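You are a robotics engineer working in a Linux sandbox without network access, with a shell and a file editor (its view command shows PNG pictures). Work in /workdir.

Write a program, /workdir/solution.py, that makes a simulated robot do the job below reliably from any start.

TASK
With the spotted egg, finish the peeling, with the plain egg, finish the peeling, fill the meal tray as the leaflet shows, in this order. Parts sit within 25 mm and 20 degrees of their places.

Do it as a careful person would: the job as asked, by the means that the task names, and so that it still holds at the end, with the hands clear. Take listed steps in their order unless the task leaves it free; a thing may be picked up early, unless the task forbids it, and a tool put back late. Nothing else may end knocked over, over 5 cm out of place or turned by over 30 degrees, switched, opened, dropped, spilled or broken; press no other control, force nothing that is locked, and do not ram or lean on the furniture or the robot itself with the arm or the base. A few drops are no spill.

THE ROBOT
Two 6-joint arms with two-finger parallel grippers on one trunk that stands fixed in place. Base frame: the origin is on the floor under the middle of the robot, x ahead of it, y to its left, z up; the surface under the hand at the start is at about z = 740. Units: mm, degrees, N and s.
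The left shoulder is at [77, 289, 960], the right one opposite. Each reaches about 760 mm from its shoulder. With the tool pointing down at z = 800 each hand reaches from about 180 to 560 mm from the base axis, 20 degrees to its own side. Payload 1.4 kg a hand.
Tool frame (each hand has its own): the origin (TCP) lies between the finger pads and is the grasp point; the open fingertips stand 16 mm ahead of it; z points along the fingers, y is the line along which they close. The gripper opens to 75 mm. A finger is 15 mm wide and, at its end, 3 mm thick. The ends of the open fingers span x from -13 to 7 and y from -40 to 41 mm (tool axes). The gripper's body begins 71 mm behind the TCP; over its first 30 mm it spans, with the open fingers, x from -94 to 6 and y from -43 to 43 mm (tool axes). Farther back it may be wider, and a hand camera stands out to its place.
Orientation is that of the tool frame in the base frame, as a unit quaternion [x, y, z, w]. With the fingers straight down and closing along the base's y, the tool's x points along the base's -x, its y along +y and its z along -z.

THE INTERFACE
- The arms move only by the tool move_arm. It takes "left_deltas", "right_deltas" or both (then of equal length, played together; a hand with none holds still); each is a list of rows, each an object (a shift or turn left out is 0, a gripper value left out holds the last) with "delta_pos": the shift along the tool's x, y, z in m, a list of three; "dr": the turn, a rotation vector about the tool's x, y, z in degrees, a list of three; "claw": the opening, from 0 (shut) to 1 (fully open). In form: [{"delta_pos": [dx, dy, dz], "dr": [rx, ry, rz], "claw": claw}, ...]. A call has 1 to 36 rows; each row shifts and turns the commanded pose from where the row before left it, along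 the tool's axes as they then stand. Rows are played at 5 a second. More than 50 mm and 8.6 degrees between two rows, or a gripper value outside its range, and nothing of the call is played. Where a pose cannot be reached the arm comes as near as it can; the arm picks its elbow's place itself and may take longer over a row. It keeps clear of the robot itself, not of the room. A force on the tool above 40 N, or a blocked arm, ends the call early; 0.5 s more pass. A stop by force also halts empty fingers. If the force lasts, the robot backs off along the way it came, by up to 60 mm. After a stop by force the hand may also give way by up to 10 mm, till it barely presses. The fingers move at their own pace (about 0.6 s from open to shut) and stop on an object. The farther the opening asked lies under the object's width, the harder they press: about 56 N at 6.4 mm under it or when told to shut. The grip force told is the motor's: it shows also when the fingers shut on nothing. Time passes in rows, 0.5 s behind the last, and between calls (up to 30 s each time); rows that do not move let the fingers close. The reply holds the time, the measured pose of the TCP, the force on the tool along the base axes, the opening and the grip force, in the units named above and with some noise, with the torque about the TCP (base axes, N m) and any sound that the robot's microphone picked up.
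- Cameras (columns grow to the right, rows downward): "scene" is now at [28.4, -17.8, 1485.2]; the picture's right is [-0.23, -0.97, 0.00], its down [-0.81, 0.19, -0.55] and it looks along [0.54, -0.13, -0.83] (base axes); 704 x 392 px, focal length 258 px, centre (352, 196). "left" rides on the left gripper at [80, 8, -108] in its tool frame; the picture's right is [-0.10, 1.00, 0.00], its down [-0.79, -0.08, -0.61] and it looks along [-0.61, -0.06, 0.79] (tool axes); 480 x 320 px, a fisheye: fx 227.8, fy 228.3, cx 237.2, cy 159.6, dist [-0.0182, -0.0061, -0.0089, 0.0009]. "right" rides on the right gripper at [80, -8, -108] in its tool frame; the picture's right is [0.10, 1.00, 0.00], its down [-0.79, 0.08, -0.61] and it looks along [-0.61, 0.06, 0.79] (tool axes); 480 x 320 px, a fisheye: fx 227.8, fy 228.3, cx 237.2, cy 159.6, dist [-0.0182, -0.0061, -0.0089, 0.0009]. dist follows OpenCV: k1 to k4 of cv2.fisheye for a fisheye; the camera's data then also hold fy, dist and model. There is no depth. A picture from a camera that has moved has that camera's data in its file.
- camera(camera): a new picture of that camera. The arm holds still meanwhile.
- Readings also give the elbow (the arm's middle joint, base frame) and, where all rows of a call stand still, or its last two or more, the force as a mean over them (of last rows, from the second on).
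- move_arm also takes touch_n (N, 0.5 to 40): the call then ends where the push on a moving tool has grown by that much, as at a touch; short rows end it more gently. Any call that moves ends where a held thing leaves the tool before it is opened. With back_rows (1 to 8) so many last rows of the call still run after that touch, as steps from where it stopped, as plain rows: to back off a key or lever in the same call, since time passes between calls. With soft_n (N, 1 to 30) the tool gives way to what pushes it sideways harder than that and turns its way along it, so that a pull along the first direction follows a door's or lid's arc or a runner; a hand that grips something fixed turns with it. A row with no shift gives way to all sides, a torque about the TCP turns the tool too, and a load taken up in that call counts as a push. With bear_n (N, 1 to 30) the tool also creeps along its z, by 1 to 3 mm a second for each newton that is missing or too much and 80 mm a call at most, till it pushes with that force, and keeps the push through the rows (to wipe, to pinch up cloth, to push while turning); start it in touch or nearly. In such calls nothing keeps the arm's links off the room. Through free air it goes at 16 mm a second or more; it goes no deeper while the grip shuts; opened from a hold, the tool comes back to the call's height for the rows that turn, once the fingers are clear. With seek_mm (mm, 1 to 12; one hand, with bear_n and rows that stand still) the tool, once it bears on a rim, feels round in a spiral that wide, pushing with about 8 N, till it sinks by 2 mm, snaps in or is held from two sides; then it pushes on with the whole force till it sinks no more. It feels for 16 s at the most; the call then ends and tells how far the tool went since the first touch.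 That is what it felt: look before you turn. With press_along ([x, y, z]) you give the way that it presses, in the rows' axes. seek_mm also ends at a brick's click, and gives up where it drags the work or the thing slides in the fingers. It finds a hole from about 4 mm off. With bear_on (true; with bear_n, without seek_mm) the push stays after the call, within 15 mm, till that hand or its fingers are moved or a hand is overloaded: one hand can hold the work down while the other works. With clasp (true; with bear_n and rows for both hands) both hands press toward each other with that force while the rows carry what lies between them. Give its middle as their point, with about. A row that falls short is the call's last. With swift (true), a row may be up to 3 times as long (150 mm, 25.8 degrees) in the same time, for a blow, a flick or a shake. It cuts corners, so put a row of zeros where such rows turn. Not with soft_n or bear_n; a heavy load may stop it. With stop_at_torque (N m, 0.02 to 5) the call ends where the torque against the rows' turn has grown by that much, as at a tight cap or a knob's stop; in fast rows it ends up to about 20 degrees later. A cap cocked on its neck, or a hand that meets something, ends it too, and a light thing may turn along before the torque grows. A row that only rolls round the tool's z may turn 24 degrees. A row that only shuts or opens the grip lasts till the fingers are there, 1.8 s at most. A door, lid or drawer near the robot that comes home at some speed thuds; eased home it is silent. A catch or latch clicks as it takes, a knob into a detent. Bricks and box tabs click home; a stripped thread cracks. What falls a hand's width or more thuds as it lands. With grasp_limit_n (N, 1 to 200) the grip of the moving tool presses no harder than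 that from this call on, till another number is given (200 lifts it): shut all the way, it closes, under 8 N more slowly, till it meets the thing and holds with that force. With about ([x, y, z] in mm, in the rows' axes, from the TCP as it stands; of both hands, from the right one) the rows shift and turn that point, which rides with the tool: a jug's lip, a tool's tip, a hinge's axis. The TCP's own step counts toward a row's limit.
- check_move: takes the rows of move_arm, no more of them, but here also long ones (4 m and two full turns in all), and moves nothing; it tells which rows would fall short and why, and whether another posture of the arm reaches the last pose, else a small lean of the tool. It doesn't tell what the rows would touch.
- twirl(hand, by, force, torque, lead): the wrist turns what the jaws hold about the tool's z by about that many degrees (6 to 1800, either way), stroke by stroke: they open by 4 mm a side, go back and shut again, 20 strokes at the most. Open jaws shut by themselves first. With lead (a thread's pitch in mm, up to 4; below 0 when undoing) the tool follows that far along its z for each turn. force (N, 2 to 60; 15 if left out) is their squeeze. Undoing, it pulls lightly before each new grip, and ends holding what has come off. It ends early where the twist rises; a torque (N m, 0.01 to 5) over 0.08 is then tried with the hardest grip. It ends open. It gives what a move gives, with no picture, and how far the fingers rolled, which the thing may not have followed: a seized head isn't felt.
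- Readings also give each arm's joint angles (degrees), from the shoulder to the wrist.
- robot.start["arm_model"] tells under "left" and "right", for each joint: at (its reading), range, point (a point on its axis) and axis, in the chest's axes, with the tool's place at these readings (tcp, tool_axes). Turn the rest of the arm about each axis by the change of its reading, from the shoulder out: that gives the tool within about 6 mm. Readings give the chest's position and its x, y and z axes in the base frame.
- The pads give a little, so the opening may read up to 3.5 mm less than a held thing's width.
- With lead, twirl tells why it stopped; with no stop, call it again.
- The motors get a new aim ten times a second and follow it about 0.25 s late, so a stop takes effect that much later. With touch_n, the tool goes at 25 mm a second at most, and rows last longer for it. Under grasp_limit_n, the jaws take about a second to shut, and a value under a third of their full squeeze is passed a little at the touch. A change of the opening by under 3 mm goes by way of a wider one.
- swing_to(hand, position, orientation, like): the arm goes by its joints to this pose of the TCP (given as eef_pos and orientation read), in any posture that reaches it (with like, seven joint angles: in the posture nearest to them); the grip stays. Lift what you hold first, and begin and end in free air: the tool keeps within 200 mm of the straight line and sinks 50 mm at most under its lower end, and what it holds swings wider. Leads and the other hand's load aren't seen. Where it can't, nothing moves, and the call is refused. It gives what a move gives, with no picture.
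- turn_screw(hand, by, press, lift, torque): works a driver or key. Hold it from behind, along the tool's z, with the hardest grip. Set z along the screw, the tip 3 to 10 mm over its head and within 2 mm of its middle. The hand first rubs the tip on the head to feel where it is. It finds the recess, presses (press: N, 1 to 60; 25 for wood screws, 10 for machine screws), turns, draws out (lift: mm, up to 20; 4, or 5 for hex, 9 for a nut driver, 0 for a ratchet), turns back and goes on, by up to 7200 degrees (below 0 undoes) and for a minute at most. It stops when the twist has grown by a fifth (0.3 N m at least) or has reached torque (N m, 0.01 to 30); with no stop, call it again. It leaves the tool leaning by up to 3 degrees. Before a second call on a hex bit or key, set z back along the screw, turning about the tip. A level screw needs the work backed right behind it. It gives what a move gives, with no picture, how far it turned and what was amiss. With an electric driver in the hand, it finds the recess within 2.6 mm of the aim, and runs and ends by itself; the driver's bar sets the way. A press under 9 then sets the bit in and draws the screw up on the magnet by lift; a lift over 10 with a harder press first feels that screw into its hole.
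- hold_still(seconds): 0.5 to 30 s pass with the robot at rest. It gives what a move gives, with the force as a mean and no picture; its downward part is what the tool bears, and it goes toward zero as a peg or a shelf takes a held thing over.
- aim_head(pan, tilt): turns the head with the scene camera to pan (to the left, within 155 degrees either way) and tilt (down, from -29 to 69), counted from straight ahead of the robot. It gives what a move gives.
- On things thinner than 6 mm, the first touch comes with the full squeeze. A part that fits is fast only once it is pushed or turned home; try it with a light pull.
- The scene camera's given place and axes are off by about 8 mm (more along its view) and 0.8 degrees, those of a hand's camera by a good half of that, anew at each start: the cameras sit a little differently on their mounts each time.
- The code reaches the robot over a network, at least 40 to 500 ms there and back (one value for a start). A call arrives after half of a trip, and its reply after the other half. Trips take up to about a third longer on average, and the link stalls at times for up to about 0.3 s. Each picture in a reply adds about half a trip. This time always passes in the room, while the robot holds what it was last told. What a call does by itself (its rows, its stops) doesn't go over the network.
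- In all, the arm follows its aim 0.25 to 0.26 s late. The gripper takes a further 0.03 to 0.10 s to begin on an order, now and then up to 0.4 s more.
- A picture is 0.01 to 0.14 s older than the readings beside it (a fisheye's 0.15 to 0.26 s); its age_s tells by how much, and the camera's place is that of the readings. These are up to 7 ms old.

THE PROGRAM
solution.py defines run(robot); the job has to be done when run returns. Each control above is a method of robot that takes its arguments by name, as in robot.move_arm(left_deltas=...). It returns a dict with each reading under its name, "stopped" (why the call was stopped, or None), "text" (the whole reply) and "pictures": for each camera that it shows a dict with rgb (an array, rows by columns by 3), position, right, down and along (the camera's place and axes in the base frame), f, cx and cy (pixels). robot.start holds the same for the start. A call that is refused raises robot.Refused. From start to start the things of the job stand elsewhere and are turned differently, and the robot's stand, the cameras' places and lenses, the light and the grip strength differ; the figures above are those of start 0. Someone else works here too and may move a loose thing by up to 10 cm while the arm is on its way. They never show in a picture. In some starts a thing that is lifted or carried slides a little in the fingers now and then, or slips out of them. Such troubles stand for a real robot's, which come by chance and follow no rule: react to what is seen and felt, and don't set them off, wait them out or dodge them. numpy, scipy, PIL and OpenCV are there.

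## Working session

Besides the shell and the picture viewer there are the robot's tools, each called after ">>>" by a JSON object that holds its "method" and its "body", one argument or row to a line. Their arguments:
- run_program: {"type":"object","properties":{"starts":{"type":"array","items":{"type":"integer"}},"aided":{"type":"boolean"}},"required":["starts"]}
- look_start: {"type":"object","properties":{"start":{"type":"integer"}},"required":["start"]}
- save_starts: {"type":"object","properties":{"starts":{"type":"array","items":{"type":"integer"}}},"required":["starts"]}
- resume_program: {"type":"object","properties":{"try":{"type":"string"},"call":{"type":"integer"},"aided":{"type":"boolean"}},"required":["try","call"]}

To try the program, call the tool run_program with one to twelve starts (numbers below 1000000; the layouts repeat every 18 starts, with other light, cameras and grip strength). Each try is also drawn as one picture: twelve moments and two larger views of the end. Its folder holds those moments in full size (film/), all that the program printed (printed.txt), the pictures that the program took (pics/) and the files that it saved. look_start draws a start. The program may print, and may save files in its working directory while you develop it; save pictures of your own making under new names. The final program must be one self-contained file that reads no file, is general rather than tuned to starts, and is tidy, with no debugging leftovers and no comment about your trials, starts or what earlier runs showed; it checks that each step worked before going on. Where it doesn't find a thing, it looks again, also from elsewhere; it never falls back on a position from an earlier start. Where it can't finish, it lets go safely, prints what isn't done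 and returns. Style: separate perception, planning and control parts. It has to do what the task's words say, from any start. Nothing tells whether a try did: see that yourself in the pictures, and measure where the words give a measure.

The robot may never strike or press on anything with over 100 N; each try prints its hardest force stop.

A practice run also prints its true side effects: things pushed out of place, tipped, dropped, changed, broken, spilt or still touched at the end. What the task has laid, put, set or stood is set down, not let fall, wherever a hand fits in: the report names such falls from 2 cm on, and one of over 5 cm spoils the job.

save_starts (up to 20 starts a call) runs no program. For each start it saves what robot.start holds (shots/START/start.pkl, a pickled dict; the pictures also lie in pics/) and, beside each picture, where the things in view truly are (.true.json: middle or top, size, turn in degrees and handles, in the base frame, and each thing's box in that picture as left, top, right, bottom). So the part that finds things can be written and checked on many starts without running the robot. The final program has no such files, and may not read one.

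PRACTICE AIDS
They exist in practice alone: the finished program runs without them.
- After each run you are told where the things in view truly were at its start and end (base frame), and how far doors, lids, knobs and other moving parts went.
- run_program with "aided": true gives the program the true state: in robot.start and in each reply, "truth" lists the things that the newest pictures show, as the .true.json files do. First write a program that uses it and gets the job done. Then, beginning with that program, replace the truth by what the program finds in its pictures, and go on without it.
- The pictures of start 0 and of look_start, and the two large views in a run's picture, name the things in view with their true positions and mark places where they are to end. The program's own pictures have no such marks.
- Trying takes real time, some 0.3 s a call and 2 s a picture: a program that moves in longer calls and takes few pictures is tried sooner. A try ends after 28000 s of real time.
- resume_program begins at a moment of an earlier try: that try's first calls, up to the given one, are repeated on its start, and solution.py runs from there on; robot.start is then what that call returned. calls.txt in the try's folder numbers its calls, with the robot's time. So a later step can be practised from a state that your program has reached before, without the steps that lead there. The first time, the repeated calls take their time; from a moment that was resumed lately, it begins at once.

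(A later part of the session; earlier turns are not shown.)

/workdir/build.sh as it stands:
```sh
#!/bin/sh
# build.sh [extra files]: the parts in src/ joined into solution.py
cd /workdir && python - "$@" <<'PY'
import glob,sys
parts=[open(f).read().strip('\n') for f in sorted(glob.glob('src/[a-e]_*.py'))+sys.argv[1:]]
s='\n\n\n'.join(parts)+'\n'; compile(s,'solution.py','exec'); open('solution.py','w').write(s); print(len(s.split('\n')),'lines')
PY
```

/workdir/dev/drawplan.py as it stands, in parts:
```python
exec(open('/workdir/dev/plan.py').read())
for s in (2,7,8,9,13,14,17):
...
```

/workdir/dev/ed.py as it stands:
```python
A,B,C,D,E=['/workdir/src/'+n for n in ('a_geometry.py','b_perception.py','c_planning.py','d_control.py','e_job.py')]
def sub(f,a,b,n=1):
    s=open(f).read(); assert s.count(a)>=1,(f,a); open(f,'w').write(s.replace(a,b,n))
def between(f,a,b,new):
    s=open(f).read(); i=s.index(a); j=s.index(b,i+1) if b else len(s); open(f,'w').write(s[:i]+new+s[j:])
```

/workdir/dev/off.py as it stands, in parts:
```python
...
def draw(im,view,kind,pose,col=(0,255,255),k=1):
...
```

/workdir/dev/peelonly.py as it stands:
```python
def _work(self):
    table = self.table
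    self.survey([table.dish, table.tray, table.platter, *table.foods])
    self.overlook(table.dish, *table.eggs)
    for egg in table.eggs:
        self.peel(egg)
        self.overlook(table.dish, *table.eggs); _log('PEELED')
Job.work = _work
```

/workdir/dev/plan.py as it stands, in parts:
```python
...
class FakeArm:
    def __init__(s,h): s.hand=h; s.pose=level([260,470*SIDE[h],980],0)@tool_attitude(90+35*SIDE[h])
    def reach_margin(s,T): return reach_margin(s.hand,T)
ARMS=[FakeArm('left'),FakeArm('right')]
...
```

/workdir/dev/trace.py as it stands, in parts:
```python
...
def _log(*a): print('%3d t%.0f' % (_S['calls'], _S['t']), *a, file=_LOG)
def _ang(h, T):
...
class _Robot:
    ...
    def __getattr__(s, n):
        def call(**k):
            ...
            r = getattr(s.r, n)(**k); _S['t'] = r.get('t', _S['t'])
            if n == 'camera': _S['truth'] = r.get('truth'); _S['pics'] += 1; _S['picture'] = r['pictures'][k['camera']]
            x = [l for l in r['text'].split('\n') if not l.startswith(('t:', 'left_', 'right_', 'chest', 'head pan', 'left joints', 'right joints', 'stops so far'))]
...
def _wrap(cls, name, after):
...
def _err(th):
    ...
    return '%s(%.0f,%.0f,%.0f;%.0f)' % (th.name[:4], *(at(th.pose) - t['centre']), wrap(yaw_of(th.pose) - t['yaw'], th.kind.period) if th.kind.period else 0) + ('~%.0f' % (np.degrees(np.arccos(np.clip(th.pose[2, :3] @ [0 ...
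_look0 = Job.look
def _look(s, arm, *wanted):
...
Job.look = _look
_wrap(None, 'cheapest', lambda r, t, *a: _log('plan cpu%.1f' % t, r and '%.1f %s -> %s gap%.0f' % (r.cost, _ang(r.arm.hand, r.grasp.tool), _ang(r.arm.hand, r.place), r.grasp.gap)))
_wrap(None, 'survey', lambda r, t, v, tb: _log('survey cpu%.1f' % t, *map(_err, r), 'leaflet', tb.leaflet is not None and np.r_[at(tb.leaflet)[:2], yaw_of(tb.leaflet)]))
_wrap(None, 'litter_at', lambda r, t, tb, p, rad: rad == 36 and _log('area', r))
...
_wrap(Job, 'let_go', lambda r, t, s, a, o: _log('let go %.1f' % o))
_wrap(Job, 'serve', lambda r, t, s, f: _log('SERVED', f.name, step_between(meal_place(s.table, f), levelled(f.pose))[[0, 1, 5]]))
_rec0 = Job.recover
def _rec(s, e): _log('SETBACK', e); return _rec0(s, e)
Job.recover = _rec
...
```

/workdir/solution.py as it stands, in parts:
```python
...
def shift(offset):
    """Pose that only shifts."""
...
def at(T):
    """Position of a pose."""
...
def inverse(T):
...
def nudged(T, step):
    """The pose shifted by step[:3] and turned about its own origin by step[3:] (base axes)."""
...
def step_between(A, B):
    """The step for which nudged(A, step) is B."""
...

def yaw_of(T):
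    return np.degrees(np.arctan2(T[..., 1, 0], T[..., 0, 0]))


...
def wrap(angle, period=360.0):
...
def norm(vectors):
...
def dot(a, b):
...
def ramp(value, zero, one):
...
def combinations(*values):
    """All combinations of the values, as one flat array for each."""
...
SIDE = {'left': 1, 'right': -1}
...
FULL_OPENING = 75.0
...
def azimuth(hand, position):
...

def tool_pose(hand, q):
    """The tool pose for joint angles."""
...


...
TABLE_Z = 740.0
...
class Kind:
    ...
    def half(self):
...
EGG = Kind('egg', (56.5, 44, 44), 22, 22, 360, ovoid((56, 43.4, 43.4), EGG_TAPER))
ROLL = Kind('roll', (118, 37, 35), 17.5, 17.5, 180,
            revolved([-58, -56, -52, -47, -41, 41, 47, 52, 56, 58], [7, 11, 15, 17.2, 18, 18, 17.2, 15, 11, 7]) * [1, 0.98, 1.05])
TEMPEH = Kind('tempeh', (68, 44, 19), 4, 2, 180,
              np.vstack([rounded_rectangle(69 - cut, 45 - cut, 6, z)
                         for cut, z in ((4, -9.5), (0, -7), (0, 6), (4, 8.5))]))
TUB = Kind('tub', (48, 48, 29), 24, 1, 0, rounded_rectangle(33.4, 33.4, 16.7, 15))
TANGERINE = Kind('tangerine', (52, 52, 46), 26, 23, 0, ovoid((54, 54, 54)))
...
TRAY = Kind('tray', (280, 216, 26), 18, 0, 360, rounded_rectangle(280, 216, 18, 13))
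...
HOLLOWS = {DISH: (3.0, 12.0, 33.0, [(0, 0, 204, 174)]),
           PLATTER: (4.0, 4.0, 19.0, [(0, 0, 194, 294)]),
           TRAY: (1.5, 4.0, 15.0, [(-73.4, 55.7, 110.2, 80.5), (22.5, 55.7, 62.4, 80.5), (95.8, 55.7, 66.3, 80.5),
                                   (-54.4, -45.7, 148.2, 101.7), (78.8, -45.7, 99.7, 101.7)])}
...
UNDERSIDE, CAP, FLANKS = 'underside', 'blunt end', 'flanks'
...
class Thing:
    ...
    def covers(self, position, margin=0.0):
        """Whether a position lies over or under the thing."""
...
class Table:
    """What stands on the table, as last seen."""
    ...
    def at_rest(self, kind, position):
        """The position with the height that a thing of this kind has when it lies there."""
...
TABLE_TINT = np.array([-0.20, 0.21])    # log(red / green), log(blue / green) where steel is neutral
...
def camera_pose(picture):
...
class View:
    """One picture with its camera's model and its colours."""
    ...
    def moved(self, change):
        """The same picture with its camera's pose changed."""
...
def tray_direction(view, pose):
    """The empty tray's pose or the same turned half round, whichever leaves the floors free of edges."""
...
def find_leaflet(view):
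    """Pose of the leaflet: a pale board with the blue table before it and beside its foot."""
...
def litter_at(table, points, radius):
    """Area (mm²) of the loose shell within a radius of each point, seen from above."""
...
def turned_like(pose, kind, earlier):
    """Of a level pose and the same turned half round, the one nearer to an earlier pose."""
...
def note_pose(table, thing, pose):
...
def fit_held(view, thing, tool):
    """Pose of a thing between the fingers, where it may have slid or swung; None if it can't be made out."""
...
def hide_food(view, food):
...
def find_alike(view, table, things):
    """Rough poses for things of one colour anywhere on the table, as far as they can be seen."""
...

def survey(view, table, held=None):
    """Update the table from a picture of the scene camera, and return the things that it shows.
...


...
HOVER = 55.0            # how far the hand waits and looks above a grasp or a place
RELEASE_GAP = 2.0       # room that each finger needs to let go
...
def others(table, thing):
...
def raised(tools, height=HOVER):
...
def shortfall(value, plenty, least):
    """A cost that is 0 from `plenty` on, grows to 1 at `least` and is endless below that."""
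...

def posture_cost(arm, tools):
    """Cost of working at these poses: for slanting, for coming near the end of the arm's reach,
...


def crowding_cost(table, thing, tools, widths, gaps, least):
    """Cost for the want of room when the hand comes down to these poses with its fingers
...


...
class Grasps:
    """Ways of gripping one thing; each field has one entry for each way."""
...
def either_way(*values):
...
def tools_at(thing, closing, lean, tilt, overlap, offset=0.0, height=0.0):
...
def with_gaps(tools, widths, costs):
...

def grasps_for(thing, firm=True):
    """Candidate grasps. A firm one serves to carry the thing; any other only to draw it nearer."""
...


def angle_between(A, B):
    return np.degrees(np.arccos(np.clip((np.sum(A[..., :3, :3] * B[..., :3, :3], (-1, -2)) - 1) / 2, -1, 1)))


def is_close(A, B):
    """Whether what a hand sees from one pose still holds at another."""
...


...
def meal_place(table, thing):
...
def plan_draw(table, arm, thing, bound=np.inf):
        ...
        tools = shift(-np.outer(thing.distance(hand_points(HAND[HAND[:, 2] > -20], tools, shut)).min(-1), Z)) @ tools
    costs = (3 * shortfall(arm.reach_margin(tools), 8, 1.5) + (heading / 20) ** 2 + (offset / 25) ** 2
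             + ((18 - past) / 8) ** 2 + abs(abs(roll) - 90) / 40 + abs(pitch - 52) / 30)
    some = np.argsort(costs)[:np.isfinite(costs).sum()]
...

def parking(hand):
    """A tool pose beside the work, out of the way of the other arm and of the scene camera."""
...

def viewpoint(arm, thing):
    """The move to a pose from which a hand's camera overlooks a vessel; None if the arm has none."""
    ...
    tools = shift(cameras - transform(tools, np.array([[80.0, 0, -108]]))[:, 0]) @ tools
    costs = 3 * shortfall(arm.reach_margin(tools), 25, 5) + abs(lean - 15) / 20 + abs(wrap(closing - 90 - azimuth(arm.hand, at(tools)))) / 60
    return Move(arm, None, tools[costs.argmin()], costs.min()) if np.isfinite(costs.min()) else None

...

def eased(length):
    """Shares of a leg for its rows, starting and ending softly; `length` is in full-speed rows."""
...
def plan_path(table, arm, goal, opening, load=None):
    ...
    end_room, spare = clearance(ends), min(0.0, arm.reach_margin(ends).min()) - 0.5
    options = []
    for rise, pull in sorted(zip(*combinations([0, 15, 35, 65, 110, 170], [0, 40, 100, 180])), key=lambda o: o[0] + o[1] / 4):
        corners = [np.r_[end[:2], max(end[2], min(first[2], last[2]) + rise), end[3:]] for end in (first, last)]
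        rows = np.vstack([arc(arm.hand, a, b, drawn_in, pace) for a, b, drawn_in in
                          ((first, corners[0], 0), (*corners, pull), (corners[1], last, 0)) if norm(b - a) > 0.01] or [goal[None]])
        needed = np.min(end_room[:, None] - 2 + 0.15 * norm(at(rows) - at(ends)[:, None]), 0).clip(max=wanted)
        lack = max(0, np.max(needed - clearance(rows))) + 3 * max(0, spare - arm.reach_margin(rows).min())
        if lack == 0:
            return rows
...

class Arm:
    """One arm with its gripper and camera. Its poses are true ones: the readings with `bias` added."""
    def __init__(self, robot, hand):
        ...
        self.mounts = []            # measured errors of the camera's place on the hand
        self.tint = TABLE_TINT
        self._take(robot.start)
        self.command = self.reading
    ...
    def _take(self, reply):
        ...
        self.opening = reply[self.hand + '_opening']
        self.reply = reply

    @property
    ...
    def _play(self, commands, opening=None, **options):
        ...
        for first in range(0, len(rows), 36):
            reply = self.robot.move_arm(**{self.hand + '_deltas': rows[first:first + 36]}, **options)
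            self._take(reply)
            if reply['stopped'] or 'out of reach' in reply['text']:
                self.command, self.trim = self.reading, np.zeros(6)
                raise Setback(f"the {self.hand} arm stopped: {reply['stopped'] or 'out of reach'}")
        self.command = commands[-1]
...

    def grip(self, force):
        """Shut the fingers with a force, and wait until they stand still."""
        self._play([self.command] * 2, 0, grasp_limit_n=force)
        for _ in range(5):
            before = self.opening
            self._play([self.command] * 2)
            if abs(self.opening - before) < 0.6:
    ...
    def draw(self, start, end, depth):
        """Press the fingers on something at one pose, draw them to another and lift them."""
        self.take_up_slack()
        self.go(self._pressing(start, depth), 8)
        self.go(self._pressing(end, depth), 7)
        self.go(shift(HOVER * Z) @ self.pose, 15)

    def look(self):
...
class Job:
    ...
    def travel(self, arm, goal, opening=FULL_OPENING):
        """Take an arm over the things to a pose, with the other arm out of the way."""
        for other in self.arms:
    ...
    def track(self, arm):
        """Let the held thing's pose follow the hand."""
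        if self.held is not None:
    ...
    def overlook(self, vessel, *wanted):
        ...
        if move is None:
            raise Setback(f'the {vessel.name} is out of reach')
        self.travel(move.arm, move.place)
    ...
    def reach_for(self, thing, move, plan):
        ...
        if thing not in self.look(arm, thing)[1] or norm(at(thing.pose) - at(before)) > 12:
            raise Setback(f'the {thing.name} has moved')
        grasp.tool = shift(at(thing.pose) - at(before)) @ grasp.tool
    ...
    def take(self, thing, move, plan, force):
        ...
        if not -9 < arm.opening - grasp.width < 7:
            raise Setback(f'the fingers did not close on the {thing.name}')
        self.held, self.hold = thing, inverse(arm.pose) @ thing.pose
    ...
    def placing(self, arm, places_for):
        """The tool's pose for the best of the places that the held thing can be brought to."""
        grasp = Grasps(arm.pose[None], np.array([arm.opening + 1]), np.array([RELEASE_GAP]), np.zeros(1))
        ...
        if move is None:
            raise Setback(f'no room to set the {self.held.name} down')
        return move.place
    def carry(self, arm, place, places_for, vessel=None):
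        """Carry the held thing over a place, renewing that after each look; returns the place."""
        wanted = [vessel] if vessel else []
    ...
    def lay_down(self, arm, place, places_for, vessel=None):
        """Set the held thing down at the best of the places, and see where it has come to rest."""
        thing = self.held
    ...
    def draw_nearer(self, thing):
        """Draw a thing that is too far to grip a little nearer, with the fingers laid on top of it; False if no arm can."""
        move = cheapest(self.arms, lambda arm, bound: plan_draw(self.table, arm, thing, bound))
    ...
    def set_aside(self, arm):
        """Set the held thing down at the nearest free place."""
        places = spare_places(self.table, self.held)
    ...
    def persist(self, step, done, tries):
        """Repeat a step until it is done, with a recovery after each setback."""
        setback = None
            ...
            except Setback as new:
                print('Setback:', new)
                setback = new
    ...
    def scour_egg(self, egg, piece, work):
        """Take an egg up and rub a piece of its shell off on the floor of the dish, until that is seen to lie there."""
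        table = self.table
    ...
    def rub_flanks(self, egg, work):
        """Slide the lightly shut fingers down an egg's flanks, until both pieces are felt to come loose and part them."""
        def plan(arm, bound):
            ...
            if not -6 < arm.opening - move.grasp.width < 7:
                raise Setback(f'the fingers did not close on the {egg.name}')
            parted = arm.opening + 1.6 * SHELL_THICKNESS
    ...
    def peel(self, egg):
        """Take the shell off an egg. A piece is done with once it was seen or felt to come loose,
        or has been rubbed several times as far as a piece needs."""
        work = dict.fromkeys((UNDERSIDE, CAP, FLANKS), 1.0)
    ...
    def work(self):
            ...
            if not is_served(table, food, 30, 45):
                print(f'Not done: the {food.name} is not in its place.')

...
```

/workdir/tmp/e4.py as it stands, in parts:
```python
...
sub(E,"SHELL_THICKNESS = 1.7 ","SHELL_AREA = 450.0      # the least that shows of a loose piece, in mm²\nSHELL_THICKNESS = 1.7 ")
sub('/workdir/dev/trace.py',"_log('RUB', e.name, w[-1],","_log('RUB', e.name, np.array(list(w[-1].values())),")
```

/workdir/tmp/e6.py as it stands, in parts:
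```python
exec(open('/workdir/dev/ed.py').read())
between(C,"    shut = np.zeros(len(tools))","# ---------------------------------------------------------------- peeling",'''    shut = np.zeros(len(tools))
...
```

```bash
cd /workdir && cp -r src tmp/src_021 && cat > tmp/edit.py <<'EOF'
exec(open('/workdir/dev/ed.py').read())
# geometry: tool_pose is only for development
s=open(A).read(); i=s.index('def tool_pose'); j=s.index('def reach_margin'); open('/workdir/dev/fk.py','w').write(s[i:j]); open(A,'w').write(s[:i]+s[j:])

# perception
between(B,'def survey(view, table, held=None):',None,'''def survey(view, table, wanted):
    """Find the wanted things in a wide view of the table, and return those that it shows.
    A pose known from close up is kept unless the thing has clearly moved."""
    if table.leaflet is None:
        table.leaflet = find_leaflet(view)
    shown = []
    for group in ([table.dish], [table.tray], [table.platter], *([food for food in table.foods if food.kind in kinds]
                  for kinds in ((ROLL,), (TUB,), (EGG, TEMPEH, TANGERINE)))):
        poses = find_alike(view, table, group) if set(group) & set(wanted) else {}
        for thing in (thing for thing in poses if thing in wanted):
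            shown.append(thing)
            pose = tray_direction(view, poses[thing]) if thing.pose is None and thing.kind is TRAY else poses[thing]
            if thing.pose is None:
                note_pose(table, thing, pose)
            elif norm((at(pose) - at(thing.pose))[:2]) > 35:
                (note_vessel if thing.kind in HOLLOWS else note_pose)(table, thing, turned_like(pose, thing.kind, thing.pose))
    return shown
''')

# planning
between(C,'def posture_cost(arm, tools):','def crowding_cost','''def nearness(tools, pose):
    """1 for tool poses that lie over or under a pose and are turned like it, falling to 0 for others."""
    return ramp(norm((at(tools) - at(pose))[..., :2]), 80, 10) * ramp(angle_between(tools, pose), 40, 0)


def habit_cost(arm, tools):
    """Cost for leaving the pose that the arm has, and for going back to one where it met a setback."""
    return 1.5 * (1 - nearness(tools, arm.pose)) + sum(2.5 * nearness(tools, pose) for pose in arm.shunned)


def posture_cost(arm, tools):
    """Cost of working at these poses: for slanting, and for coming near the end of the arm's reach."""
    lean, tilt = np.degrees(np.arcsin(tools[..., 2, :2].clip(-1, 1))).T * [[-1], [1]]
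    margin = np.minimum(arm.reach_margin(tools), arm.reach_margin(raised(tools)))
    return ((lean - 5) / 35) ** 2 + (tilt / 25) ** 2 + 3 * shortfall(margin, 18, 2) + habit_cost(arm, tools)


''')
between(C,'def grasps_for(thing, firm=True):','def angle_between','''def grasps_for(thing):
    """Candidate grasps for carrying a food."""
    kind = thing.kind
    closings = np.arange(0, 360, 15) if kind.period in (0, 360) else [90, 270]
    tilts, heights = ([0], kind.half[2] - np.array([6.5, 4])) if kind in (TEMPEH, TUB) else (either_way(10, 20, 28), [0])
    offsets = {ROLL: either_way(12, 24), TEMPEH: either_way(10)}.get(kind, [0])
    closing, lean, tilt, overlap, offset, height = combinations(closings, np.arange(-31, 54, 6), tilts, [10, 6], offsets, heights)
    tools, widths = tools_at(thing, closing, lean, tilt, overlap, offset, height)
    lengthwise = abs(dot(tools[:, :3, 1], thing.pose[:3, 0])) * (kind.period > 0)
    return with_gaps(tools, widths, 40 * lengthwise ** 2 * (1 - lengthwise ** 2) + (offset / 22) ** 2
                     + ((10 - overlap) / 6) ** 2 + (height - heights[0]) / 3)


''')
s=open(C).read(); i=s.index('def angle_between'); j=s.index('def is_close'); blk=s[i:j]; open(C,'w').write(s[:i]+s[j:])
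sub(A,'def yaw_of(T):',blk+'def yaw_of(T):')
sub(C,'''    costs = (3 * shortfall(arm.reach_margin(tools), 8, 1.5) + (heading / 20) ** 2 + (offset / 25) ** 2
             + ((18 - past) / 8) ** 2 + abs(abs(roll) - 90) / 40 + abs(pitch - 52) / 30)''',
'''    costs = (3 * shortfall(arm.reach_margin(tools), 8, 1.5) + (heading / 20) ** 2 + (offset / 25) ** 2
             + ((18 - past) / 8) ** 2 + abs(abs(roll) - 90) / 40 + abs(pitch - 52) / 30 + 2 * habit_cost(arm, tools))''')
sub(C,'''    costs = 3 * shortfall(arm.reach_margin(tools), 25, 5) + abs(lean - 15) / 20 + abs(wrap(closing - 90 - azimuth(arm.hand, at(tools)))) / 60
''','''    costs = (3 * shortfall(arm.reach_margin(tools), 25, 5) + abs(lean - 15) / 20
             + abs(wrap(closing - 90 - azimuth(arm.hand, at(tools)))) / 60 + 2 * habit_cost(arm, tools))
''')
sub(C,'''def eased(length):''','''def lookouts(hand):
    """Tool poses from which a hand's camera sees wide stretches of the table."""
    return pose_at(hand, np.array([[swing * SIDE[hand], 380, 970, 0, 0, 0] for swing in (5, -35)], float))


def eased(length):''')
between(C,'''    options = []
    for rise, pull in sorted''','''        needed = np.min(''','''    options = []
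    for rise, pull in sorted(zip(*combinations([0, 15, 35, 65, 110, 170], [0, 40, 100, 180, UPRIGHT])), key=lambda o: o[0] + o[1] / 4):
        a, b = (np.r_[end[:2], max(end[2], min(first[2], last[2]) + rise), end[3:]] for end in (first, last))
        upright = np.array([(a[0] + b[0]) / 2, 450, max(a[2], b[2]), 0, 0, 10])
        across = [(a, upright, 0), (upright, b, 0)] if pull == UPRIGHT else [(a, b, pull)]
        rows = np.vstack([arc(arm.hand, *leg, pace) for leg in ((first, a, 0), *across, (b, last, 0))
                          if norm(leg[1] - leg[0]) > 0.01] or [goal[None]])
''')
sub(C,'''def parking(hand):''','''UPRIGHT = 999   # in place of a pull: the way leads through an upright pose near the arm's base


def parking(hand):''')

# control
sub(D,"        self.reply = reply\n","")
sub(D,"        self.tint = TABLE_TINT\n","        self.shunned = []           # poses at which the present step met a setback\n        self.tint = TABLE_TINT\n")
sub(D,'''            reply = self.robot.move_arm(**{self.hand + '_deltas': rows[first:first + 36]}, **options)
''','''            try:
                reply = self.robot.move_arm(**{self.hand + '_deltas': rows[first:first + 36]}, **options)
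            except self.robot.Refused as refusal:
                raise Setback(f'a move of the {self.hand} arm was refused: {refusal}') from refusal
''')
sub(D,'''    def grip(self, force):
        """Shut the fingers with a force, and wait until they stand still."""
        self._play([self.command] * 2, 0, grasp_limit_n=force)
        for _ in range(5):''','''    def grip(self, force):
        self._play([self.command] * 2, 0, grasp_limit_n=force)
        self.wait_for_fingers()

    def wait_for_fingers(self):
        for _ in range(5):''')
EOF
python tmp/edit.py && cat > src/e_job.py <<'EOF'

# ======================================================================
# The job
# ======================================================================

HEAD_AIMS = ((-5, 56), (-25, 50), (15, 50), (-5, 66))
LAST_LOOK = 28.0            # height above a grasp from which the hand aims for the last time
CARRY_HEIGHT = 44.0
RUB_FORCE, EGG_FORCE, FIRM_FORCE, SCOUR_FORCE = 2, 8, 15, 20
SCOUR_DEPTHS = (19, 25)     # how far the command lies below the floor for a first and a second try
DRAW_DEPTH = 12
SHELL_AREA = 450.0          # the least that shows of a loose piece, in mm²
SHELL_THICKNESS = 1.7       # what a piece adds to the opening once it is loose under a pad


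class Job:
    def __init__(self, robot):
        self.robot = robot
        self.table = Table()
        self.arms = [Arm(robot, hand) for hand in SIDE]
        self.active = self.arms[0]      # the arm that moved last
        self.held = None                # the thing in its hand
        self.hold = None                # the pose of that thing in the tool's frame
        self.held_width = 0.0
        self.setback = None             # the setback that is still to be recovered from
        self.peeled = []

    # ------------------------------------------------------------ moving about

    def travel(self, arm, goal, opening=FULL_OPENING):
        """Take an arm over the things to a pose, with the other arm out of the way."""
        for other in self.arms:
            if other is not arm:
                self.park(other)
        self.fly(arm, goal, opening)

    def fly(self, arm, goal, opening=FULL_OPENING):
        self.active = arm
        if self.held is None:
            arm.trim = np.zeros(6)
            arm.follow(plan_path(self.table, arm, goal, opening), opening)
        else:
            arm.trim = np.r_[3 * Z, 0, 0, 0]
            arm.follow(plan_path(self.table, arm, goal, arm.opening, self.held))
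            self.track(arm)

    def is_parked(self, arm):
        return norm(at(arm.pose) - at(parking(arm.hand))) < 40

    def park(self, *arms):
        for arm in arms:
            if not self.is_parked(arm):
                self.fly(arm, parking(arm.hand))

    def track(self, arm):
        """Let the held thing's pose follow the hand."""
        if self.held is not None:
            self.held.pose = arm.pose @ self.hold

    def is_holding(self, arm):
        return self.held is not None and arm.opening > self.held_width - 14

    # ------------------------------------------------------------ looking

    def wide_views(self):
        """Views of the whole table: the scene camera's with several aims, then those of the hands."""
        self.park(*self.arms)
        for pan, tilt in HEAD_AIMS:
            self.robot.aim_head(pan=pan, tilt=tilt)
            picture = self.robot.camera(camera='scene')['pictures']['scene']
            yield View(picture, camera_pose(picture))
        for arm in self.arms:
            for tool in lookouts(arm.hand):
                self.travel(arm, tool)
                yield arm.look()

    def find(self, *missing):
        """Look for things all over the table, from one place after another until all are found."""
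        for view in self.wide_views():
            shown = survey(view, self.table, missing)
            missing = [thing for thing in missing if thing not in shown]
            if not missing:
                return

    def look(self, arm, *wanted):
        """Look with a hand's camera, and correct the arm and the things near it. The wanted things must show."""
        view, tool = arm.look(), arm.pose
        if self.held is not None:
            if not self.is_holding(arm):
                raise Setback(f'the {self.held.name} has slipped out')
            self.track(arm)
            pose = fit_held(view, self.held, tool)
            if pose is not None:
                self.held.pose, self.hold = pose, inverse(tool) @ pose
            hide_food(view, self.held)
        shown, error = inspect(view, self.table, tool, (4, 2) if arm.calibrated else (8, 3), wanted, self.held)
        arm.correct(error)
        arm.calibrated |= any(thing.kind in HOLLOWS for thing in shown)
        self.track(arm)
        for thing in wanted:
            if thing not in shown:
                raise Lost(thing)
        return view.moved(arm.pose @ inverse(tool))

    def examine(self, vessel, *foods):
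        """A view from above that shows a vessel and these foods; None if several viewpoints give none."""
        views = []

        def step():
            require(vessel, *foods)
            move = cheapest(self.arms, lambda arm, bound: viewpoint(arm, vessel, bound))
            if move is None:
                raise Setback(f'the {vessel.name} is out of reach')
            self.travel(move.arm, move.place)
            views.append(self.look(move.arm, vessel, *foods))

        return views[0] if self.persist(step, lambda: views, 4) else None

    # ------------------------------------------------------------ gripping

    def approach(self, thing, move, plan, above=raised, opening=FULL_OPENING):
        """Bring the hand over a thing, and return the move as `plan(arm, bound)` renews it after each look."""
        arm = move.arm
        for _ in range(6):
            self.travel(arm, above(move.grasp.tool), opening)
            self.look(arm, thing)
            move = plan(arm, np.inf)
            if move is None:
                raise Setback(f'no way to get at the {thing.name}')
            if is_close(arm.pose, above(move.grasp.tool)):
                return move
        raise Setback(f'the hand did not come to rest over the {thing.name}')

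    def reach_for(self, thing, move, plan):
        """Bring the open fingers just above a thing, and aim them for the last time."""
        move = self.approach(thing, move, plan)
        grasp, before = move.grasp, thing.pose
        move.arm.come_over(grasp.tool, LAST_LOOK, grasp.width + 2 * grasp.gap)
        self.look(move.arm, thing)
        if norm(at(thing.pose) - at(before)) > 12:
            raise Setback(f'the {thing.name} has moved')
        grasp.tool = shift(at(thing.pose) - at(before)) @ grasp.tool
        return move

    def pick_up(self, thing, grasps_of, places_for, force):
        """Take a thing with a grasp that suits one of the places that `places_for(arm, fine)` gives;
        returns the move, or None if no arm has one."""
        def plan(arm, bound):
            return plan_move(self.table, arm, thing, grasps_of(thing), places_for(arm, False), bound)

        move = cheapest(self.arms, plan)
        if move is None:
            return None
        move = self.reach_for(thing, move, plan)
        arm, grasp = move.arm, move.grasp
        arm.come_down(grasp.tool)
        arm.settle(grasp.tool, 2.0)
        arm.grip(force)
        if not -9 < arm.opening - grasp.width < 7:
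            raise Setback(f'the fingers did not close on the {thing.name}')
        self.held, self.hold, self.held_width = thing, inverse(arm.pose) @ thing.pose, arm.opening
        if thing.kind.period in (0, 360):
            self.hold[1, 3] = 0
        arm.rise(CARRY_HEIGHT, 10)
        self.track(arm)
        return move

    def placing(self, arm, places_for):
        """The tool's pose for the best of the places that the held thing can be brought to."""
        grasp = Grasps(arm.pose[None], np.array([arm.opening + 1]), np.array([RELEASE_GAP]), np.zeros(1))
        move = best_place(self.table, arm, self.held, grasp, places_for(arm, True))
        if move is None:
            raise Setback(f'no room to set the {self.held.name} down')
        return move.place

    def carry(self, arm, place, places_for, *vessel):
        """Carry the held thing over a place, renewing that after each look; returns the place."""
        for _ in range(5):
            self.travel(arm, raised(place, CARRY_HEIGHT))
            self.look(arm, *vessel)
            place = self.placing(arm, places_for)
            if is_close(arm.pose, raised(place, CARRY_HEIGHT)):
                break
        return place

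    def lay_down(self, arm, place, places_for, *vessel):
        """Set the held thing down at the best of the places, and see where it has come to rest."""
        thing = self.held
        place = self.carry(arm, place, places_for, *vessel)
        arm.come_over(place, LAST_LOOK)
        arm.come_down(raised(place, -2))
        self.let_go(arm, release_opening(self.table, thing, arm.pose, arm.opening + 1.5))
        self.look(arm, thing)

    def let_go(self, arm, opening):
        """Open the fingers as far as there is room, lift the hand if it is among the things, and open it fully."""
        self.track(arm)
        if self.held is not None:
            note_pose(self.table, self.held, self.held.pose)
            self.held = None
        arm.set_fingers(opening)
        if at(arm.pose)[2] < TABLE_Z + 75:
            arm.rise(HOVER + 10)
        arm.set_fingers(FULL_OPENING, 2)

    def transfer(self, thing, places_for, *vessel):
        """Move a thing to one of the places; False if no arm can."""
        move = self.pick_up(thing, grasps_for, places_for, EGG_FORCE if thing.kind is EGG else FIRM_FORCE)
        if move is not None:
            self.lay_down(move.arm, move.place, places_for, *vessel)
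        return move is not None

    def draw_nearer(self, thing):
        """Draw a thing that is too far to grip a little nearer, with the fingers laid on top of it; False if no arm can."""
        def plan(arm, bound):
            return plan_draw(self.table, arm, thing, bound)

        move = cheapest(self.arms, plan)
        if move is None:
            return False
        move = self.approach(thing, move, plan, lambda tool: shift(HOVER * Z) @ tool, 0.0)
        move.arm.draw(move.grasp.tool, move.place, DRAW_DEPTH)
        self.look(move.arm, thing)
        return True

    # ------------------------------------------------------------ setbacks

    def set_aside(self, arm):
        """Set the held thing down at the nearest free place."""
        self.track(arm)
        if at(self.held.pose)[2] < TABLE_Z + CARRY_HEIGHT:
            arm.rise(CARRY_HEIGHT, 10)
            self.track(arm)
        places = spare_places(self.table, self.held)
        self.lay_down(arm, self.placing(arm, lambda arm, fine: places), lambda arm, fine: places)

    def recover(self):
        """After a setback: set down what is held, lift the hand clear, and find what was lost."""
        arm, thing = self.active, self.held
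        arm.shunned.append(arm.pose)
        arm.wait_for_fingers()
        if self.is_holding(arm):
            self.set_aside(arm)
        else:
            self.let_go(arm, arm.opening + 10)
            if thing is not None:
                self.look(arm, thing)
        if isinstance(self.setback, Lost):
            self.find(self.setback.thing)
        self.setback = None

    def persist(self, step, done, tries):
        """Repeat a step until it is done, with a recovery after each setback."""
        for arm in self.arms:
            arm.shunned = []
        for _ in range(tries):
            try:
                if self.setback is not None:
                    self.recover()
                if not done():
                    step()
                if done():
                    return True
            except Setback as setback:
                print('Setback:', setback)
                self.setback = setback
        return False

    # ------------------------------------------------------------ peeling

    def scour_egg(self, egg, piece, work):
        """Take an egg up and rub a piece of its shell off on the floor of the dish, until that is seen to lie there."""
        table = self.table

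        def scouring(arm, fine):
            return scouring_places(table, arm, egg, piece)

        def resting(arm, fine):
            return resting_places(table, arm, egg)

        move = self.pick_up(egg, side_grasps, scouring, SCOUR_FORCE)
        if move is None:
            return self.turn_egg(egg)
        arm = move.arm
        spot = self.carry(arm, move.place, scouring, table.dish) @ self.hold
        hover, before = arm.pose, litter_at(table, at(spot)[None], 36)

        def came_off():
            return litter_at(table, at(spot)[None], 36) > before + SHELL_AREA

        for depth in SCOUR_DEPTHS:
            place = spot @ inverse(self.hold)
            arm.come_over(place, LAST_LOOK)
            arm.scour(place, depth, SCOUR_SWAY + 5)
            work[piece] -= 0.3 if piece == UNDERSIDE else 0.2
            arm.go(hover, 12)
            self.look(arm)
            if came_off():
                work[piece] = 0
                break
        self.lay_down(arm, self.placing(arm, resting), resting, table.dish)
        if came_off():
            work[piece] = 0

    def turn_egg(self, egg):
        """Lay an egg that can't be worked on where it is at a better place in the dish."""
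        if not (self.transfer(egg, lambda arm, fine: resting_places(self.table, arm, egg), self.table.dish)
                or self.bring_nearer(egg)):
            raise Lost(egg)

    def rub_flanks(self, egg, work):
        """Slide the lightly shut fingers down an egg's flanks, until both pieces are felt to come loose and part them."""
        def plan(arm, bound):
            return plan_rub(self.table, arm, egg, bound)

        move = cheapest(self.arms, plan) if self.table.dish.covers(at(egg.pose)) else None
        if move is None:
            return self.turn_egg(egg)
        move = self.reach_for(egg, move, plan)
        arm, top = move.arm, raised(move.grasp.tool, RUB_TO - RUB_FROM - 1)
        arm.come_down(top)
        for _ in range(3):
            arm.settle(top, 2.0)
            arm.grip(RUB_FORCE)
            if not -6 < arm.opening - move.grasp.width < 7:
                raise Setback(f'the fingers did not close on the {egg.name}')
            parted = arm.opening + 1.6 * SHELL_THICKNESS
            work[FLANKS] -= arm.stroke_down(RUB_TO - RUB_FROM, lambda: arm.opening > parted) / 25
            if arm.opening > parted:
                work[FLANKS] = 0
            if work[FLANKS] <= 0:
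                break
            arm.set_fingers(arm.opening + 8)
            arm.go(top, 8)
        self.let_go(arm, release_opening(self.table, egg, arm.pose, arm.opening + 1.5))
        self.look(arm, egg)

    def peel(self, egg):
        """Take the shell off an egg. A piece is done with once it was seen or felt to come loose,
        or has been rubbed several times as far as a piece needs."""
        work = dict.fromkeys((UNDERSIDE, CAP, FLANKS), 1.0)

        def step():
            require(self.table.dish, egg)
            piece = next(piece for piece in work if work[piece] > 0)
            if piece == FLANKS:
                self.rub_flanks(egg, work)
            else:
                self.scour_egg(egg, piece, work)

        if self.persist(step, lambda: max(work.values()) <= 0, 24):
            self.peeled.append(egg)
        return egg in self.peeled

    # ------------------------------------------------------------ filling the tray

    def bring_nearer(self, thing):
        """Carry a thing that is hard to get at to a handier spot, or draw it there; False if no arm can."""
        nearer = {arm: nearer_places(self.table, arm, thing) for arm in self.arms}
        return self.transfer(thing, lambda arm, fine: nearer[arm]) or self.draw_nearer(thing)

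    def serve(self, food, distance, angle):
        """Take a food to its place, by way of other spots if no arm can do it in one move,
        until it lies within a distance and an angle of that place."""
        table = self.table

        def places(arm, fine):
            return places_near(table, food, meal_place(table, food), arm.hand, fine)

        def step():
            require(table.tray, food)
            if self.transfer(food, places, table.tray):
                return
            relay = relay_places(table, self.arms, food, meal_place(table, food))
            if relay is None:
                raise Lost(table.tray)
            if not (self.transfer(food, lambda arm, fine: relay) or self.bring_nearer(food)):
                raise Lost(food)

        self.persist(step, lambda: is_served(table, food, distance, angle), 16)

    def fill_tray(self):
        table = self.table
        view = self.examine(table.tray)
        if view is None:
            return
        table.tray.pose = tray_direction(view, table.tray.pose)
        for food in table.foods:
            self.serve(food, 14, 15)
        for _ in range(3):
            self.examine(table.tray, *table.foods)
            astray = [food for food in table.foods if not is_served(table, food, 18, 17)]
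            if not astray:
                return
            for food in astray:
                self.serve(food, 16, 16)

    # ------------------------------------------------------------ from start to end

    def work(self):
        table = self.table
        things = [table.dish, table.tray, table.platter, *table.foods]
        self.persist(lambda: self.find(*things), lambda: len(table.things) == len(things), 2)
        self.examine(table.dish, *table.eggs)
        if all(self.peel(egg) for egg in table.eggs):
            self.fill_tray()

    def withdraw(self):
        """Leave both hands empty and clear of the table."""
        def clear():
            return self.held is None and all(map(self.is_parked, self.arms))

        def lower_and_open():
            arm = self.active
            if self.held is not None:
                self.track(arm)
                arm.go(shift(self.table.at_rest(self.held.kind, at(self.held.pose)) - at(self.held.pose)) @ arm.pose, 6)
            self.let_go(arm, arm.opening + 10)

        for _ in range(3):
            if self.persist(lambda: self.park(*self.arms), clear, 3):
                return
            self.setback = None
            self.persist(lower_and_open, lambda: self.held is None, 1)

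    def report(self):
        undone = [f'the {egg.name} is not peeled' for egg in self.table.eggs if egg not in self.peeled]
        undone += [f'the {food.name} is not in its place' for food in self.table.foods if not is_served(self.table, food, 25, 20)]
        print('Not done: ' + '; '.join(undone) + '.' if undone else 'Both eggs are peeled and the tray is filled.')


def run(robot):
    job = Job(robot)
    job.work()
    job.withdraw()
    job.report()
EOF
cat > tmp/edit.py <<'EOF'
exec(open('/workdir/dev/ed.py').read())
sub(D,'''class Arm:''','''def require(*things):
    for thing in things:
        if thing.pose is None:
            raise Lost(thing)


class Arm:''')
sub(D,'''        """Press the fingers on something at one pose, draw them to another and lift them."""
        self.take_up_slack()
''','''        """Press the fingers on something at one pose, draw them to another and lift them."""
        self.take_up_slack()
        self.go(shift(12 * Z) @ start, 12)
        self.settle(shift(12 * Z) @ start, 2.0)
        self.take_up_slack()
''')
sub(C,'def viewpoint(arm, thing):','def viewpoint(arm, thing, bound):')
sub(C,'costs.min()) if np.isfinite(costs.min()) else None','costs.min()) if costs.min() < bound else None')
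T='/workdir/dev/trace.py'
between(T,'_look0 = Job.look',"_wrap(None, 'cheapest'",'''_look0 = Job.look; _insp0 = inspect; _alook0 = Arm.look; _take0 = Arm._take
def _take(s, r): s.reply = r; _take0(s, r)
Arm._take = _take
def inspect(view, *a):
    r = _insp0(view, *a); _S['seen'] = (view, r[0]); return r
def _look(s, arm, *wanted):
    before = {t.name: t.pose for t in s.table.things}; bias = arm.bias; hold = s.hold; t = _time.process_time(); cal = arm.calibrated; _S['seen'] = None
    try: return _look0(s, arm, *wanted)
    finally:
      if _S['seen']:
        view, shown = _S['seen']; view = view.moved(arm.pose @ inverse(nudged(arm.reading, bias)))
        _LOOKS.append(dict(picture={k: v for k, v in _S['picture'].items() if k != 'rgb'}, jpg=cv2.imencode('.png', view.rgb[..., ::-1])[1], hand=arm.hand, reading=arm.reading, opening=arm.opening, bias0=bias, bias=arm.bias, cam=view.pose,
            before=before, after={t.name: t.pose for t in s.table.things}, shown=[t.name for t in shown], wanted=[t.name for t in wanted], held=s.held and s.held.name, hold0=hold, hold=s.hold, truth=_S['truth'], leaflet=s.table.leaflet, calibrated=cal, tint=view.tint, litter=s.table.litter.astype(np.uint8)))
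        _log('look#%d' % (len(_LOOKS) - 1), _ang(arm.hand, arm.pose), 'bias', arm.bias[2:5], *map(_err, shown), *['MISSING ' + w.name for w in wanted if w not in shown],
             *(['held', _err(s.held), 'same' if s.hold is hold else step_between(hold, s.hold)] if s.held else []), 'cpu%.1f' % (_time.process_time() - t))
Job.look = _look
''')
sub(T,"lambda r, t, v, tb: _log('survey","lambda r, t, v, tb, w: _log('survey")
sub(T,"lambda r, t, s, f: _log('SERVED', f.name, step_between","lambda r, t, s, f, *a: _log('SERVED', f.name, f.pose is not None and step_between")
sub(T,"def _rec(s, e): _log('SETBACK', e); return _rec0(s, e)","def _rec(s): _log('SETBACK', s.setback); return _rec0(s)")
sub(T,"_rec0 = Job.recover","""_wrap(Job, 'peel', lambda r, t, s, e: _log('PEELED', e.name, r))
_wrap(Job, 'draw_nearer', lambda r, t, s, e: _log('DRAWN', e.name, r, at(e.pose), yaw_of(e.pose)))
_wrap(None, 'relay_places', lambda r, t, *a: _log('relay cpu%.1f' % t, r and len(r.cost)))
_rec0 = Job.recover""")
sub('/workdir/dev/plan.py',"s.hand=h;","s.hand=h; s.shunned=[];")
open('/workdir/dev/peelonly.py','w').write('''def _work(self):
    table = self.table
    self.find(table.dish, table.tray, table.platter, *table.foods)
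    self.examine(table.dish, *table.eggs)
    for egg in table.eggs:
        self.peel(egg)
        self.examine(table.dish, *table.eggs); _log('PEELED')
Job.work = _work
''')
open('/workdir/dev/serveonly.py','w').write('''def _work(self):
    table = self.table
    self.find(table.dish, table.tray, table.platter, *table.foods)
    self.examine(table.dish, *table.eggs)
    self.fill_tray()
Job.work = _work
''')
EOF
python tmp/edit.py && ./build.sh dev/trace.py && python -m pyflakes solution.py 2>/dev/null | head; cat dev/off.py | head -20; cat dev/drawplan.py
```

```text
2266 lines
# offline helpers
import pickle,json,glob,sys,time
for _f in sorted(glob.glob('/workdir/src/[a-e]_*.py')): exec(compile(open(_f).read(),_f,'exec'))
np.set_printoptions(precision=1,suppress=True,linewidth=170)
KIND={'spotted egg':EGG,'plain egg':EGG,'steel meal tray':TRAY,'rice cake roll':ROLL,'fried tempeh':TEMPEH,'chilli sauce tub':TUB,'tangerine':TANGERINE,'green peeling dish':DISH,'serving platter':PLATTER}
def readpose(r,h):
    T=shift(r[h+'_eef_pos']); T[:3,:3]=Rotation.from_quat(r[h+'_orientation']).as_matrix(); return T
def truepose(t): return level(np.array(t['centre'],float),t['yaw'])
def draw(im,view,kind,pose,col=(0,255,255),k=1):
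    for q in view.project(silhouette(view,transform(pose,kind.outline),3 if kind.size[0]<150 else 8)[0]):
        cv2.circle(im,tuple(np.round((q+.5)*k-.5).astype(int)),0 if k<2 else 1,col,-1)
def sheet(ims,cols,out='/workdir/tmp/a.png'):
    H=max(i.shape[0] for i in ims);W=max(i.shape[1] for i in ims)
    ims=[cv2.copyMakeBorder(np.ascontiguousarray(i),0,H-i.shape[0],0,W-i.shape[1],0) for i in ims]
    while len(ims)%cols: ims.append(ims[0]*0)
    cv2.imwrite(out,np.vstack([np.hstack(ims[i:i+cols]) for i in range(0,len(ims),cols)]))
exec(open('/workdir/dev/plan.py').read())
for s in (2,7,8,9,13,14,17):
    tb=table_of(s)
    for f in tb.foods[2:]:
        if min(norm((at(f.pose)-arm_base(h))[:2]) for h in SIDE)>660:
            keep={g:g.pose for g in tb.foods}
            for g in tb.foods[:4]:
                if g is not f: g.pose=meal_place(tb,g)
            t=time.process_time(); m=cheapest(ARMS,lambda a,b:plan_draw(tb,a,f,b))
            print(s,f.name,m and ('%.1f'%m.cost,m.arm.hand,ang(m.arm.hand,m.grasp.tool),at(m.grasp.tool)-at(f.pose),at(m.place)-at(m.grasp.tool),'%.1f'%m.arm.reach_margin(m.grasp.tool)),'cpu%.1f'%(time.process_time()-t))
            for g in keep: g.pose=keep[g]
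```

>>> {"method": "run_program", "body": {
  "starts": [0,8,13,14],
  "aided": true
}}

```text
start 0: the program ran to its end; ended at 5 s after 3 calls; force stops 0; side effects: none; picture: runs/022_start0/film.png
truly, at the start (base frame, mm): spotted egg middle [540.0, 220.0, 765.0], turned -16.0 degrees; plain egg middle [535.0, 138.0, 765.0], turned 9.0 degrees; steel meal tray middle [449.0, -105.0, 753.0], turned 2.0 degrees; rice cake roll middle [680.0, -426.0, 762.0], turned -93.0 degrees; rice cake roll middle [612.0, -422.0, 762.0], turned -93.0 degrees; fried tempeh middle [542.0, -378.0, 753.0], turned -88.0 degrees; chilli sauce tub middle [338.0, -320.0, 754.0], turned 16.0 degrees; tangerine middle [468.0, -394.0, 767.0], turned -93.0 degrees; green peeling dish middle [540.0, 180.0, 755.0], turned -90.0 degrees; serving platter middle [575.0, -420.0, 747.0], turned -93.0 degrees
truly, at the end (base frame, mm): spotted egg middle [540.0, 220.0, 765.0], turned -16.0 degrees; plain egg middle [535.0, 138.0, 765.0], turned 9.0 degrees; steel meal tray middle [449.0, -105.0, 753.0], turned 2.0 degrees; rice cake roll middle [680.0, -426.0, 762.0], turned -93.0 degrees; rice cake roll middle [612.0, -422.0, 762.0], turned -93.0 degrees; fried tempeh middle [542.0, -378.0, 753.0], turned -88.0 degrees; chilli sauce tub middle [338.0, -320.0, 754.0], turned 16.0 degrees; tangerine middle [468.0, -394.0, 767.0], turned -93.0 degrees; serving platter middle [575.0, -420.0, 747.0], turned -93.0 degrees
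                           ~~~~~^^^^^^^^^^^^^^^^^^^^^^^^^^^^^^^^^^^^^^
  File "solution.py", line 2238, in <lambda>
    _wrap(None, 'cheapest', lambda r, t, *a: _log('plan cpu%.1f' % t, r and '%.1f %s -> %s gap%.0f' % (r.cost, _ang(r.arm.hand, r.grasp.tool), _ang(r.arm.hand, r.place), r.grasp.gap)))
                                                                                                                                ^^^^^^^^^^^^
AttributeError: 'NoneType' object has no attribute 'tool'

start 8: the program ran to its end; ended at 8 s after 4 calls; force stops 0; side effects: none; picture: runs/022_start8/film.png
truly, at the start (base frame, mm): spotted egg middle [540.0, 320.0, 765.0], turned -16.0 degrees; plain egg middle [535.0, 238.0, 765.0], turned 9.0 degrees; steel meal tray middle [547.0, 1.0, 753.0], turned -19.0 degrees; rice cake roll middle [797.0, -292.0, 758.0], turned 115.0 degrees; rice cake roll middle [602.0, -275.0, 762.0], turned -90.0 degrees; fried tempeh middle [278.0, -195.0, 749.0], turned 143.0 degrees; chilli sauce tub middle [485.0, -324.0, 758.0], turned -93.0 degrees; tangerine middle [457.0, -255.0, 767.0], turned -90.0 degrees; green peeling dish middle [540.0, 280.0, 755.0], turned -90.0 degrees; serving platter middle [565.0, -275.0, 747.0], turned -90.0 degrees
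truly, at the end (base frame, mm): spotted egg middle [540.0, 320.0, 765.0], turned -16.0 degrees; plain egg middle [535.0, 238.0, 765.0], turned 9.0 degrees; steel meal tray middle [547.0, 1.0, 753.0], turned -19.0 degrees; rice cake roll middle [797.0, -292.0, 758.0], turned 115.0 degrees; rice cake roll middle [602.0, -275.0, 762.0], turned -90.0 degrees; fried tempeh middle [278.0, -195.0, 749.0], turned 143.0 degrees; chilli sauce tub middle [485.0, -324.0, 758.0], turned -93.0 degrees; tangerine middle [457.0, -255.0, 767.0], turned -90.0 degrees; green peeling dish middle [540.0, 280.0, 755.0], turned -90.0 degrees; serving platter middle [565.0, -275.0, 747.0], turned -90.0 degrees
                           ~~~~~^^^^^^^^^^^^^^^^^^^^^^^^^^^^^^^^^^^^^^
  File "solution.py", line 2238, in <lambda>
    _wrap(None, 'cheapest', lambda r, t, *a: _log('plan cpu%.1f' % t, r and '%.1f %s -> %s gap%.0f' % (r.cost, _ang(r.arm.hand, r.grasp.tool), _ang(r.arm.hand, r.place), r.grasp.gap)))
                                                                                                                                ^^^^^^^^^^^^
AttributeError: 'NoneType' object has no attribute 'tool'

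start 13: the program ran to its end; ended at 8 s after 4 calls; force stops 0; side effects: none; picture: runs/022_start13/film.png
truly, at the start (base frame, mm): spotted egg middle [540.0, 320.0, 765.0], turned -16.0 degrees; plain egg middle [535.0, 238.0, 765.0], turned 9.0 degrees; steel meal tray middle [515.0, 12.0, 753.0], turned -90.0 degrees; rice cake roll middle [800.0, -307.0, 758.0], turned 138.0 degrees; rice cake roll middle [538.0, -335.0, 762.0], turned 149.0 degrees; fried tempeh middle [568.0, -223.0, 753.0], turned -105.0 degrees; chilli sauce tub middle [702.0, 35.0, 754.0], turned -59.0 degrees; tangerine middle [446.0, -243.0, 767.0], turned -96.0 degrees; green peeling dish middle [540.0, 280.0, 755.0], turned -90.0 degrees; serving platter middle [551.0, -274.0, 747.0], turned -96.0 degrees
truly, at the end (base frame, mm): spotted egg middle [540.0, 320.0, 765.0], turned -16.0 degrees; plain egg middle [535.0, 238.0, 765.0], turned 9.0 degrees; steel meal tray middle [515.0, 12.0, 753.0], turned -90.0 degrees; rice cake roll middle [800.0, -307.0, 758.0], turned 138.0 degrees; rice cake roll middle [538.0, -335.0, 762.0], turned 149.0 degrees; fried tempeh middle [568.0, -223.0, 753.0], turned -105.0 degrees; chilli sauce tub middle [702.0, 35.0, 754.0], turned -59.0 degrees; tangerine middle [446.0, -243.0, 767.0], turned -96.0 degrees; green peeling dish middle [540.0, 280.0, 755.0], turned -90.0 degrees; serving platter middle [551.0, -274.0, 747.0], turned -96.0 degrees
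                           ~~~~~^^^^^^^^^^^^^^^^^^^^^^^^^^^^^^^^^^^^^^
  File "solution.py", line 2238, in <lambda>
    _wrap(None, 'cheapest', lambda r, t, *a: _log('plan cpu%.1f' % t, r and '%.1f %s -> %s gap%.0f' % (r.cost, _ang(r.arm.hand, r.grasp.tool), _ang(r.arm.hand, r.place), r.grasp.gap)))
                                                                                                                                ^^^^^^^^^^^^
AttributeError: 'NoneType' object has no attribute 'tool'

start 14: the program ran to its end; ended at 9 s after 4 calls; force stops 0; side effects: none; picture: runs/022_start14/film.png
truly, at the start (base frame, mm): spotted egg middle [540.0, 220.0, 765.0], turned -16.0 degrees; plain egg middle [535.0, 138.0, 765.0], turned 9.0 degrees; steel meal tray middle [483.0, -99.0, 753.0], turned -84.0 degrees; rice cake roll middle [602.0, -375.0, 762.0], turned -90.0 degrees; fried tempeh middle [343.0, -325.0, 749.0], turned 175.0 degrees; chilli sauce tub middle [259.0, -341.0, 754.0], turned -94.0 degrees; tangerine middle [457.0, -355.0, 767.0], turned -90.0 degrees; green peeling dish middle [540.0, 180.0, 755.0], turned -90.0 degrees; serving platter middle [565.0, -375.0, 747.0], turned -90.0 degrees
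truly, at the end (base frame, mm): spotted egg middle [540.0, 220.0, 765.0], turned -16.0 degrees; plain egg middle [535.0, 138.0, 765.0], turned 9.0 degrees; steel meal tray middle [483.0, -99.0, 753.0], turned -84.0 degrees; rice cake roll middle [807.0, -375.0, 758.0], turned -160.0 degrees; rice cake roll middle [602.0, -375.0, 762.0], turned -90.0 degrees; fried tempeh middle [343.0, -325.0, 749.0], turned 175.0 degrees; chilli sauce tub middle [259.0, -341.0, 754.0], turned -94.0 degrees; tangerine middle [457.0, -355.0, 767.0], turned -90.0 degrees; serving platter middle [565.0, -375.0, 747.0], turned -90.0 degrees
                           ~~~~~^^^^^^^^^^^^^^^^^^^^^^^^^^^^^^^^^^^^^^
  File "solution.py", line 2238, in <lambda>
    _wrap(None, 'cheapest', lambda r, t, *a: _log('plan cpu%.1f' % t, r and '%.1f %s -> %s gap%.0f' % (r.cost, _ang(r.arm.hand, r.grasp.tool), _ang(r.arm.hand, r.place), r.grasp.gap)))
                                                                                                                                ^^^^^^^^^^^^
AttributeError: 'NoneType' object has no attribute 'tool'
```

```bash
cd /workdir && sed -i "s/_log('plan cpu%.1f' % t, r and '%.1f/_log('plan cpu%.1f' % t, r and r.grasp and '%.1f/" dev/trace.py && ./build.sh dev/trace.py
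```

```text
2266 lines
```

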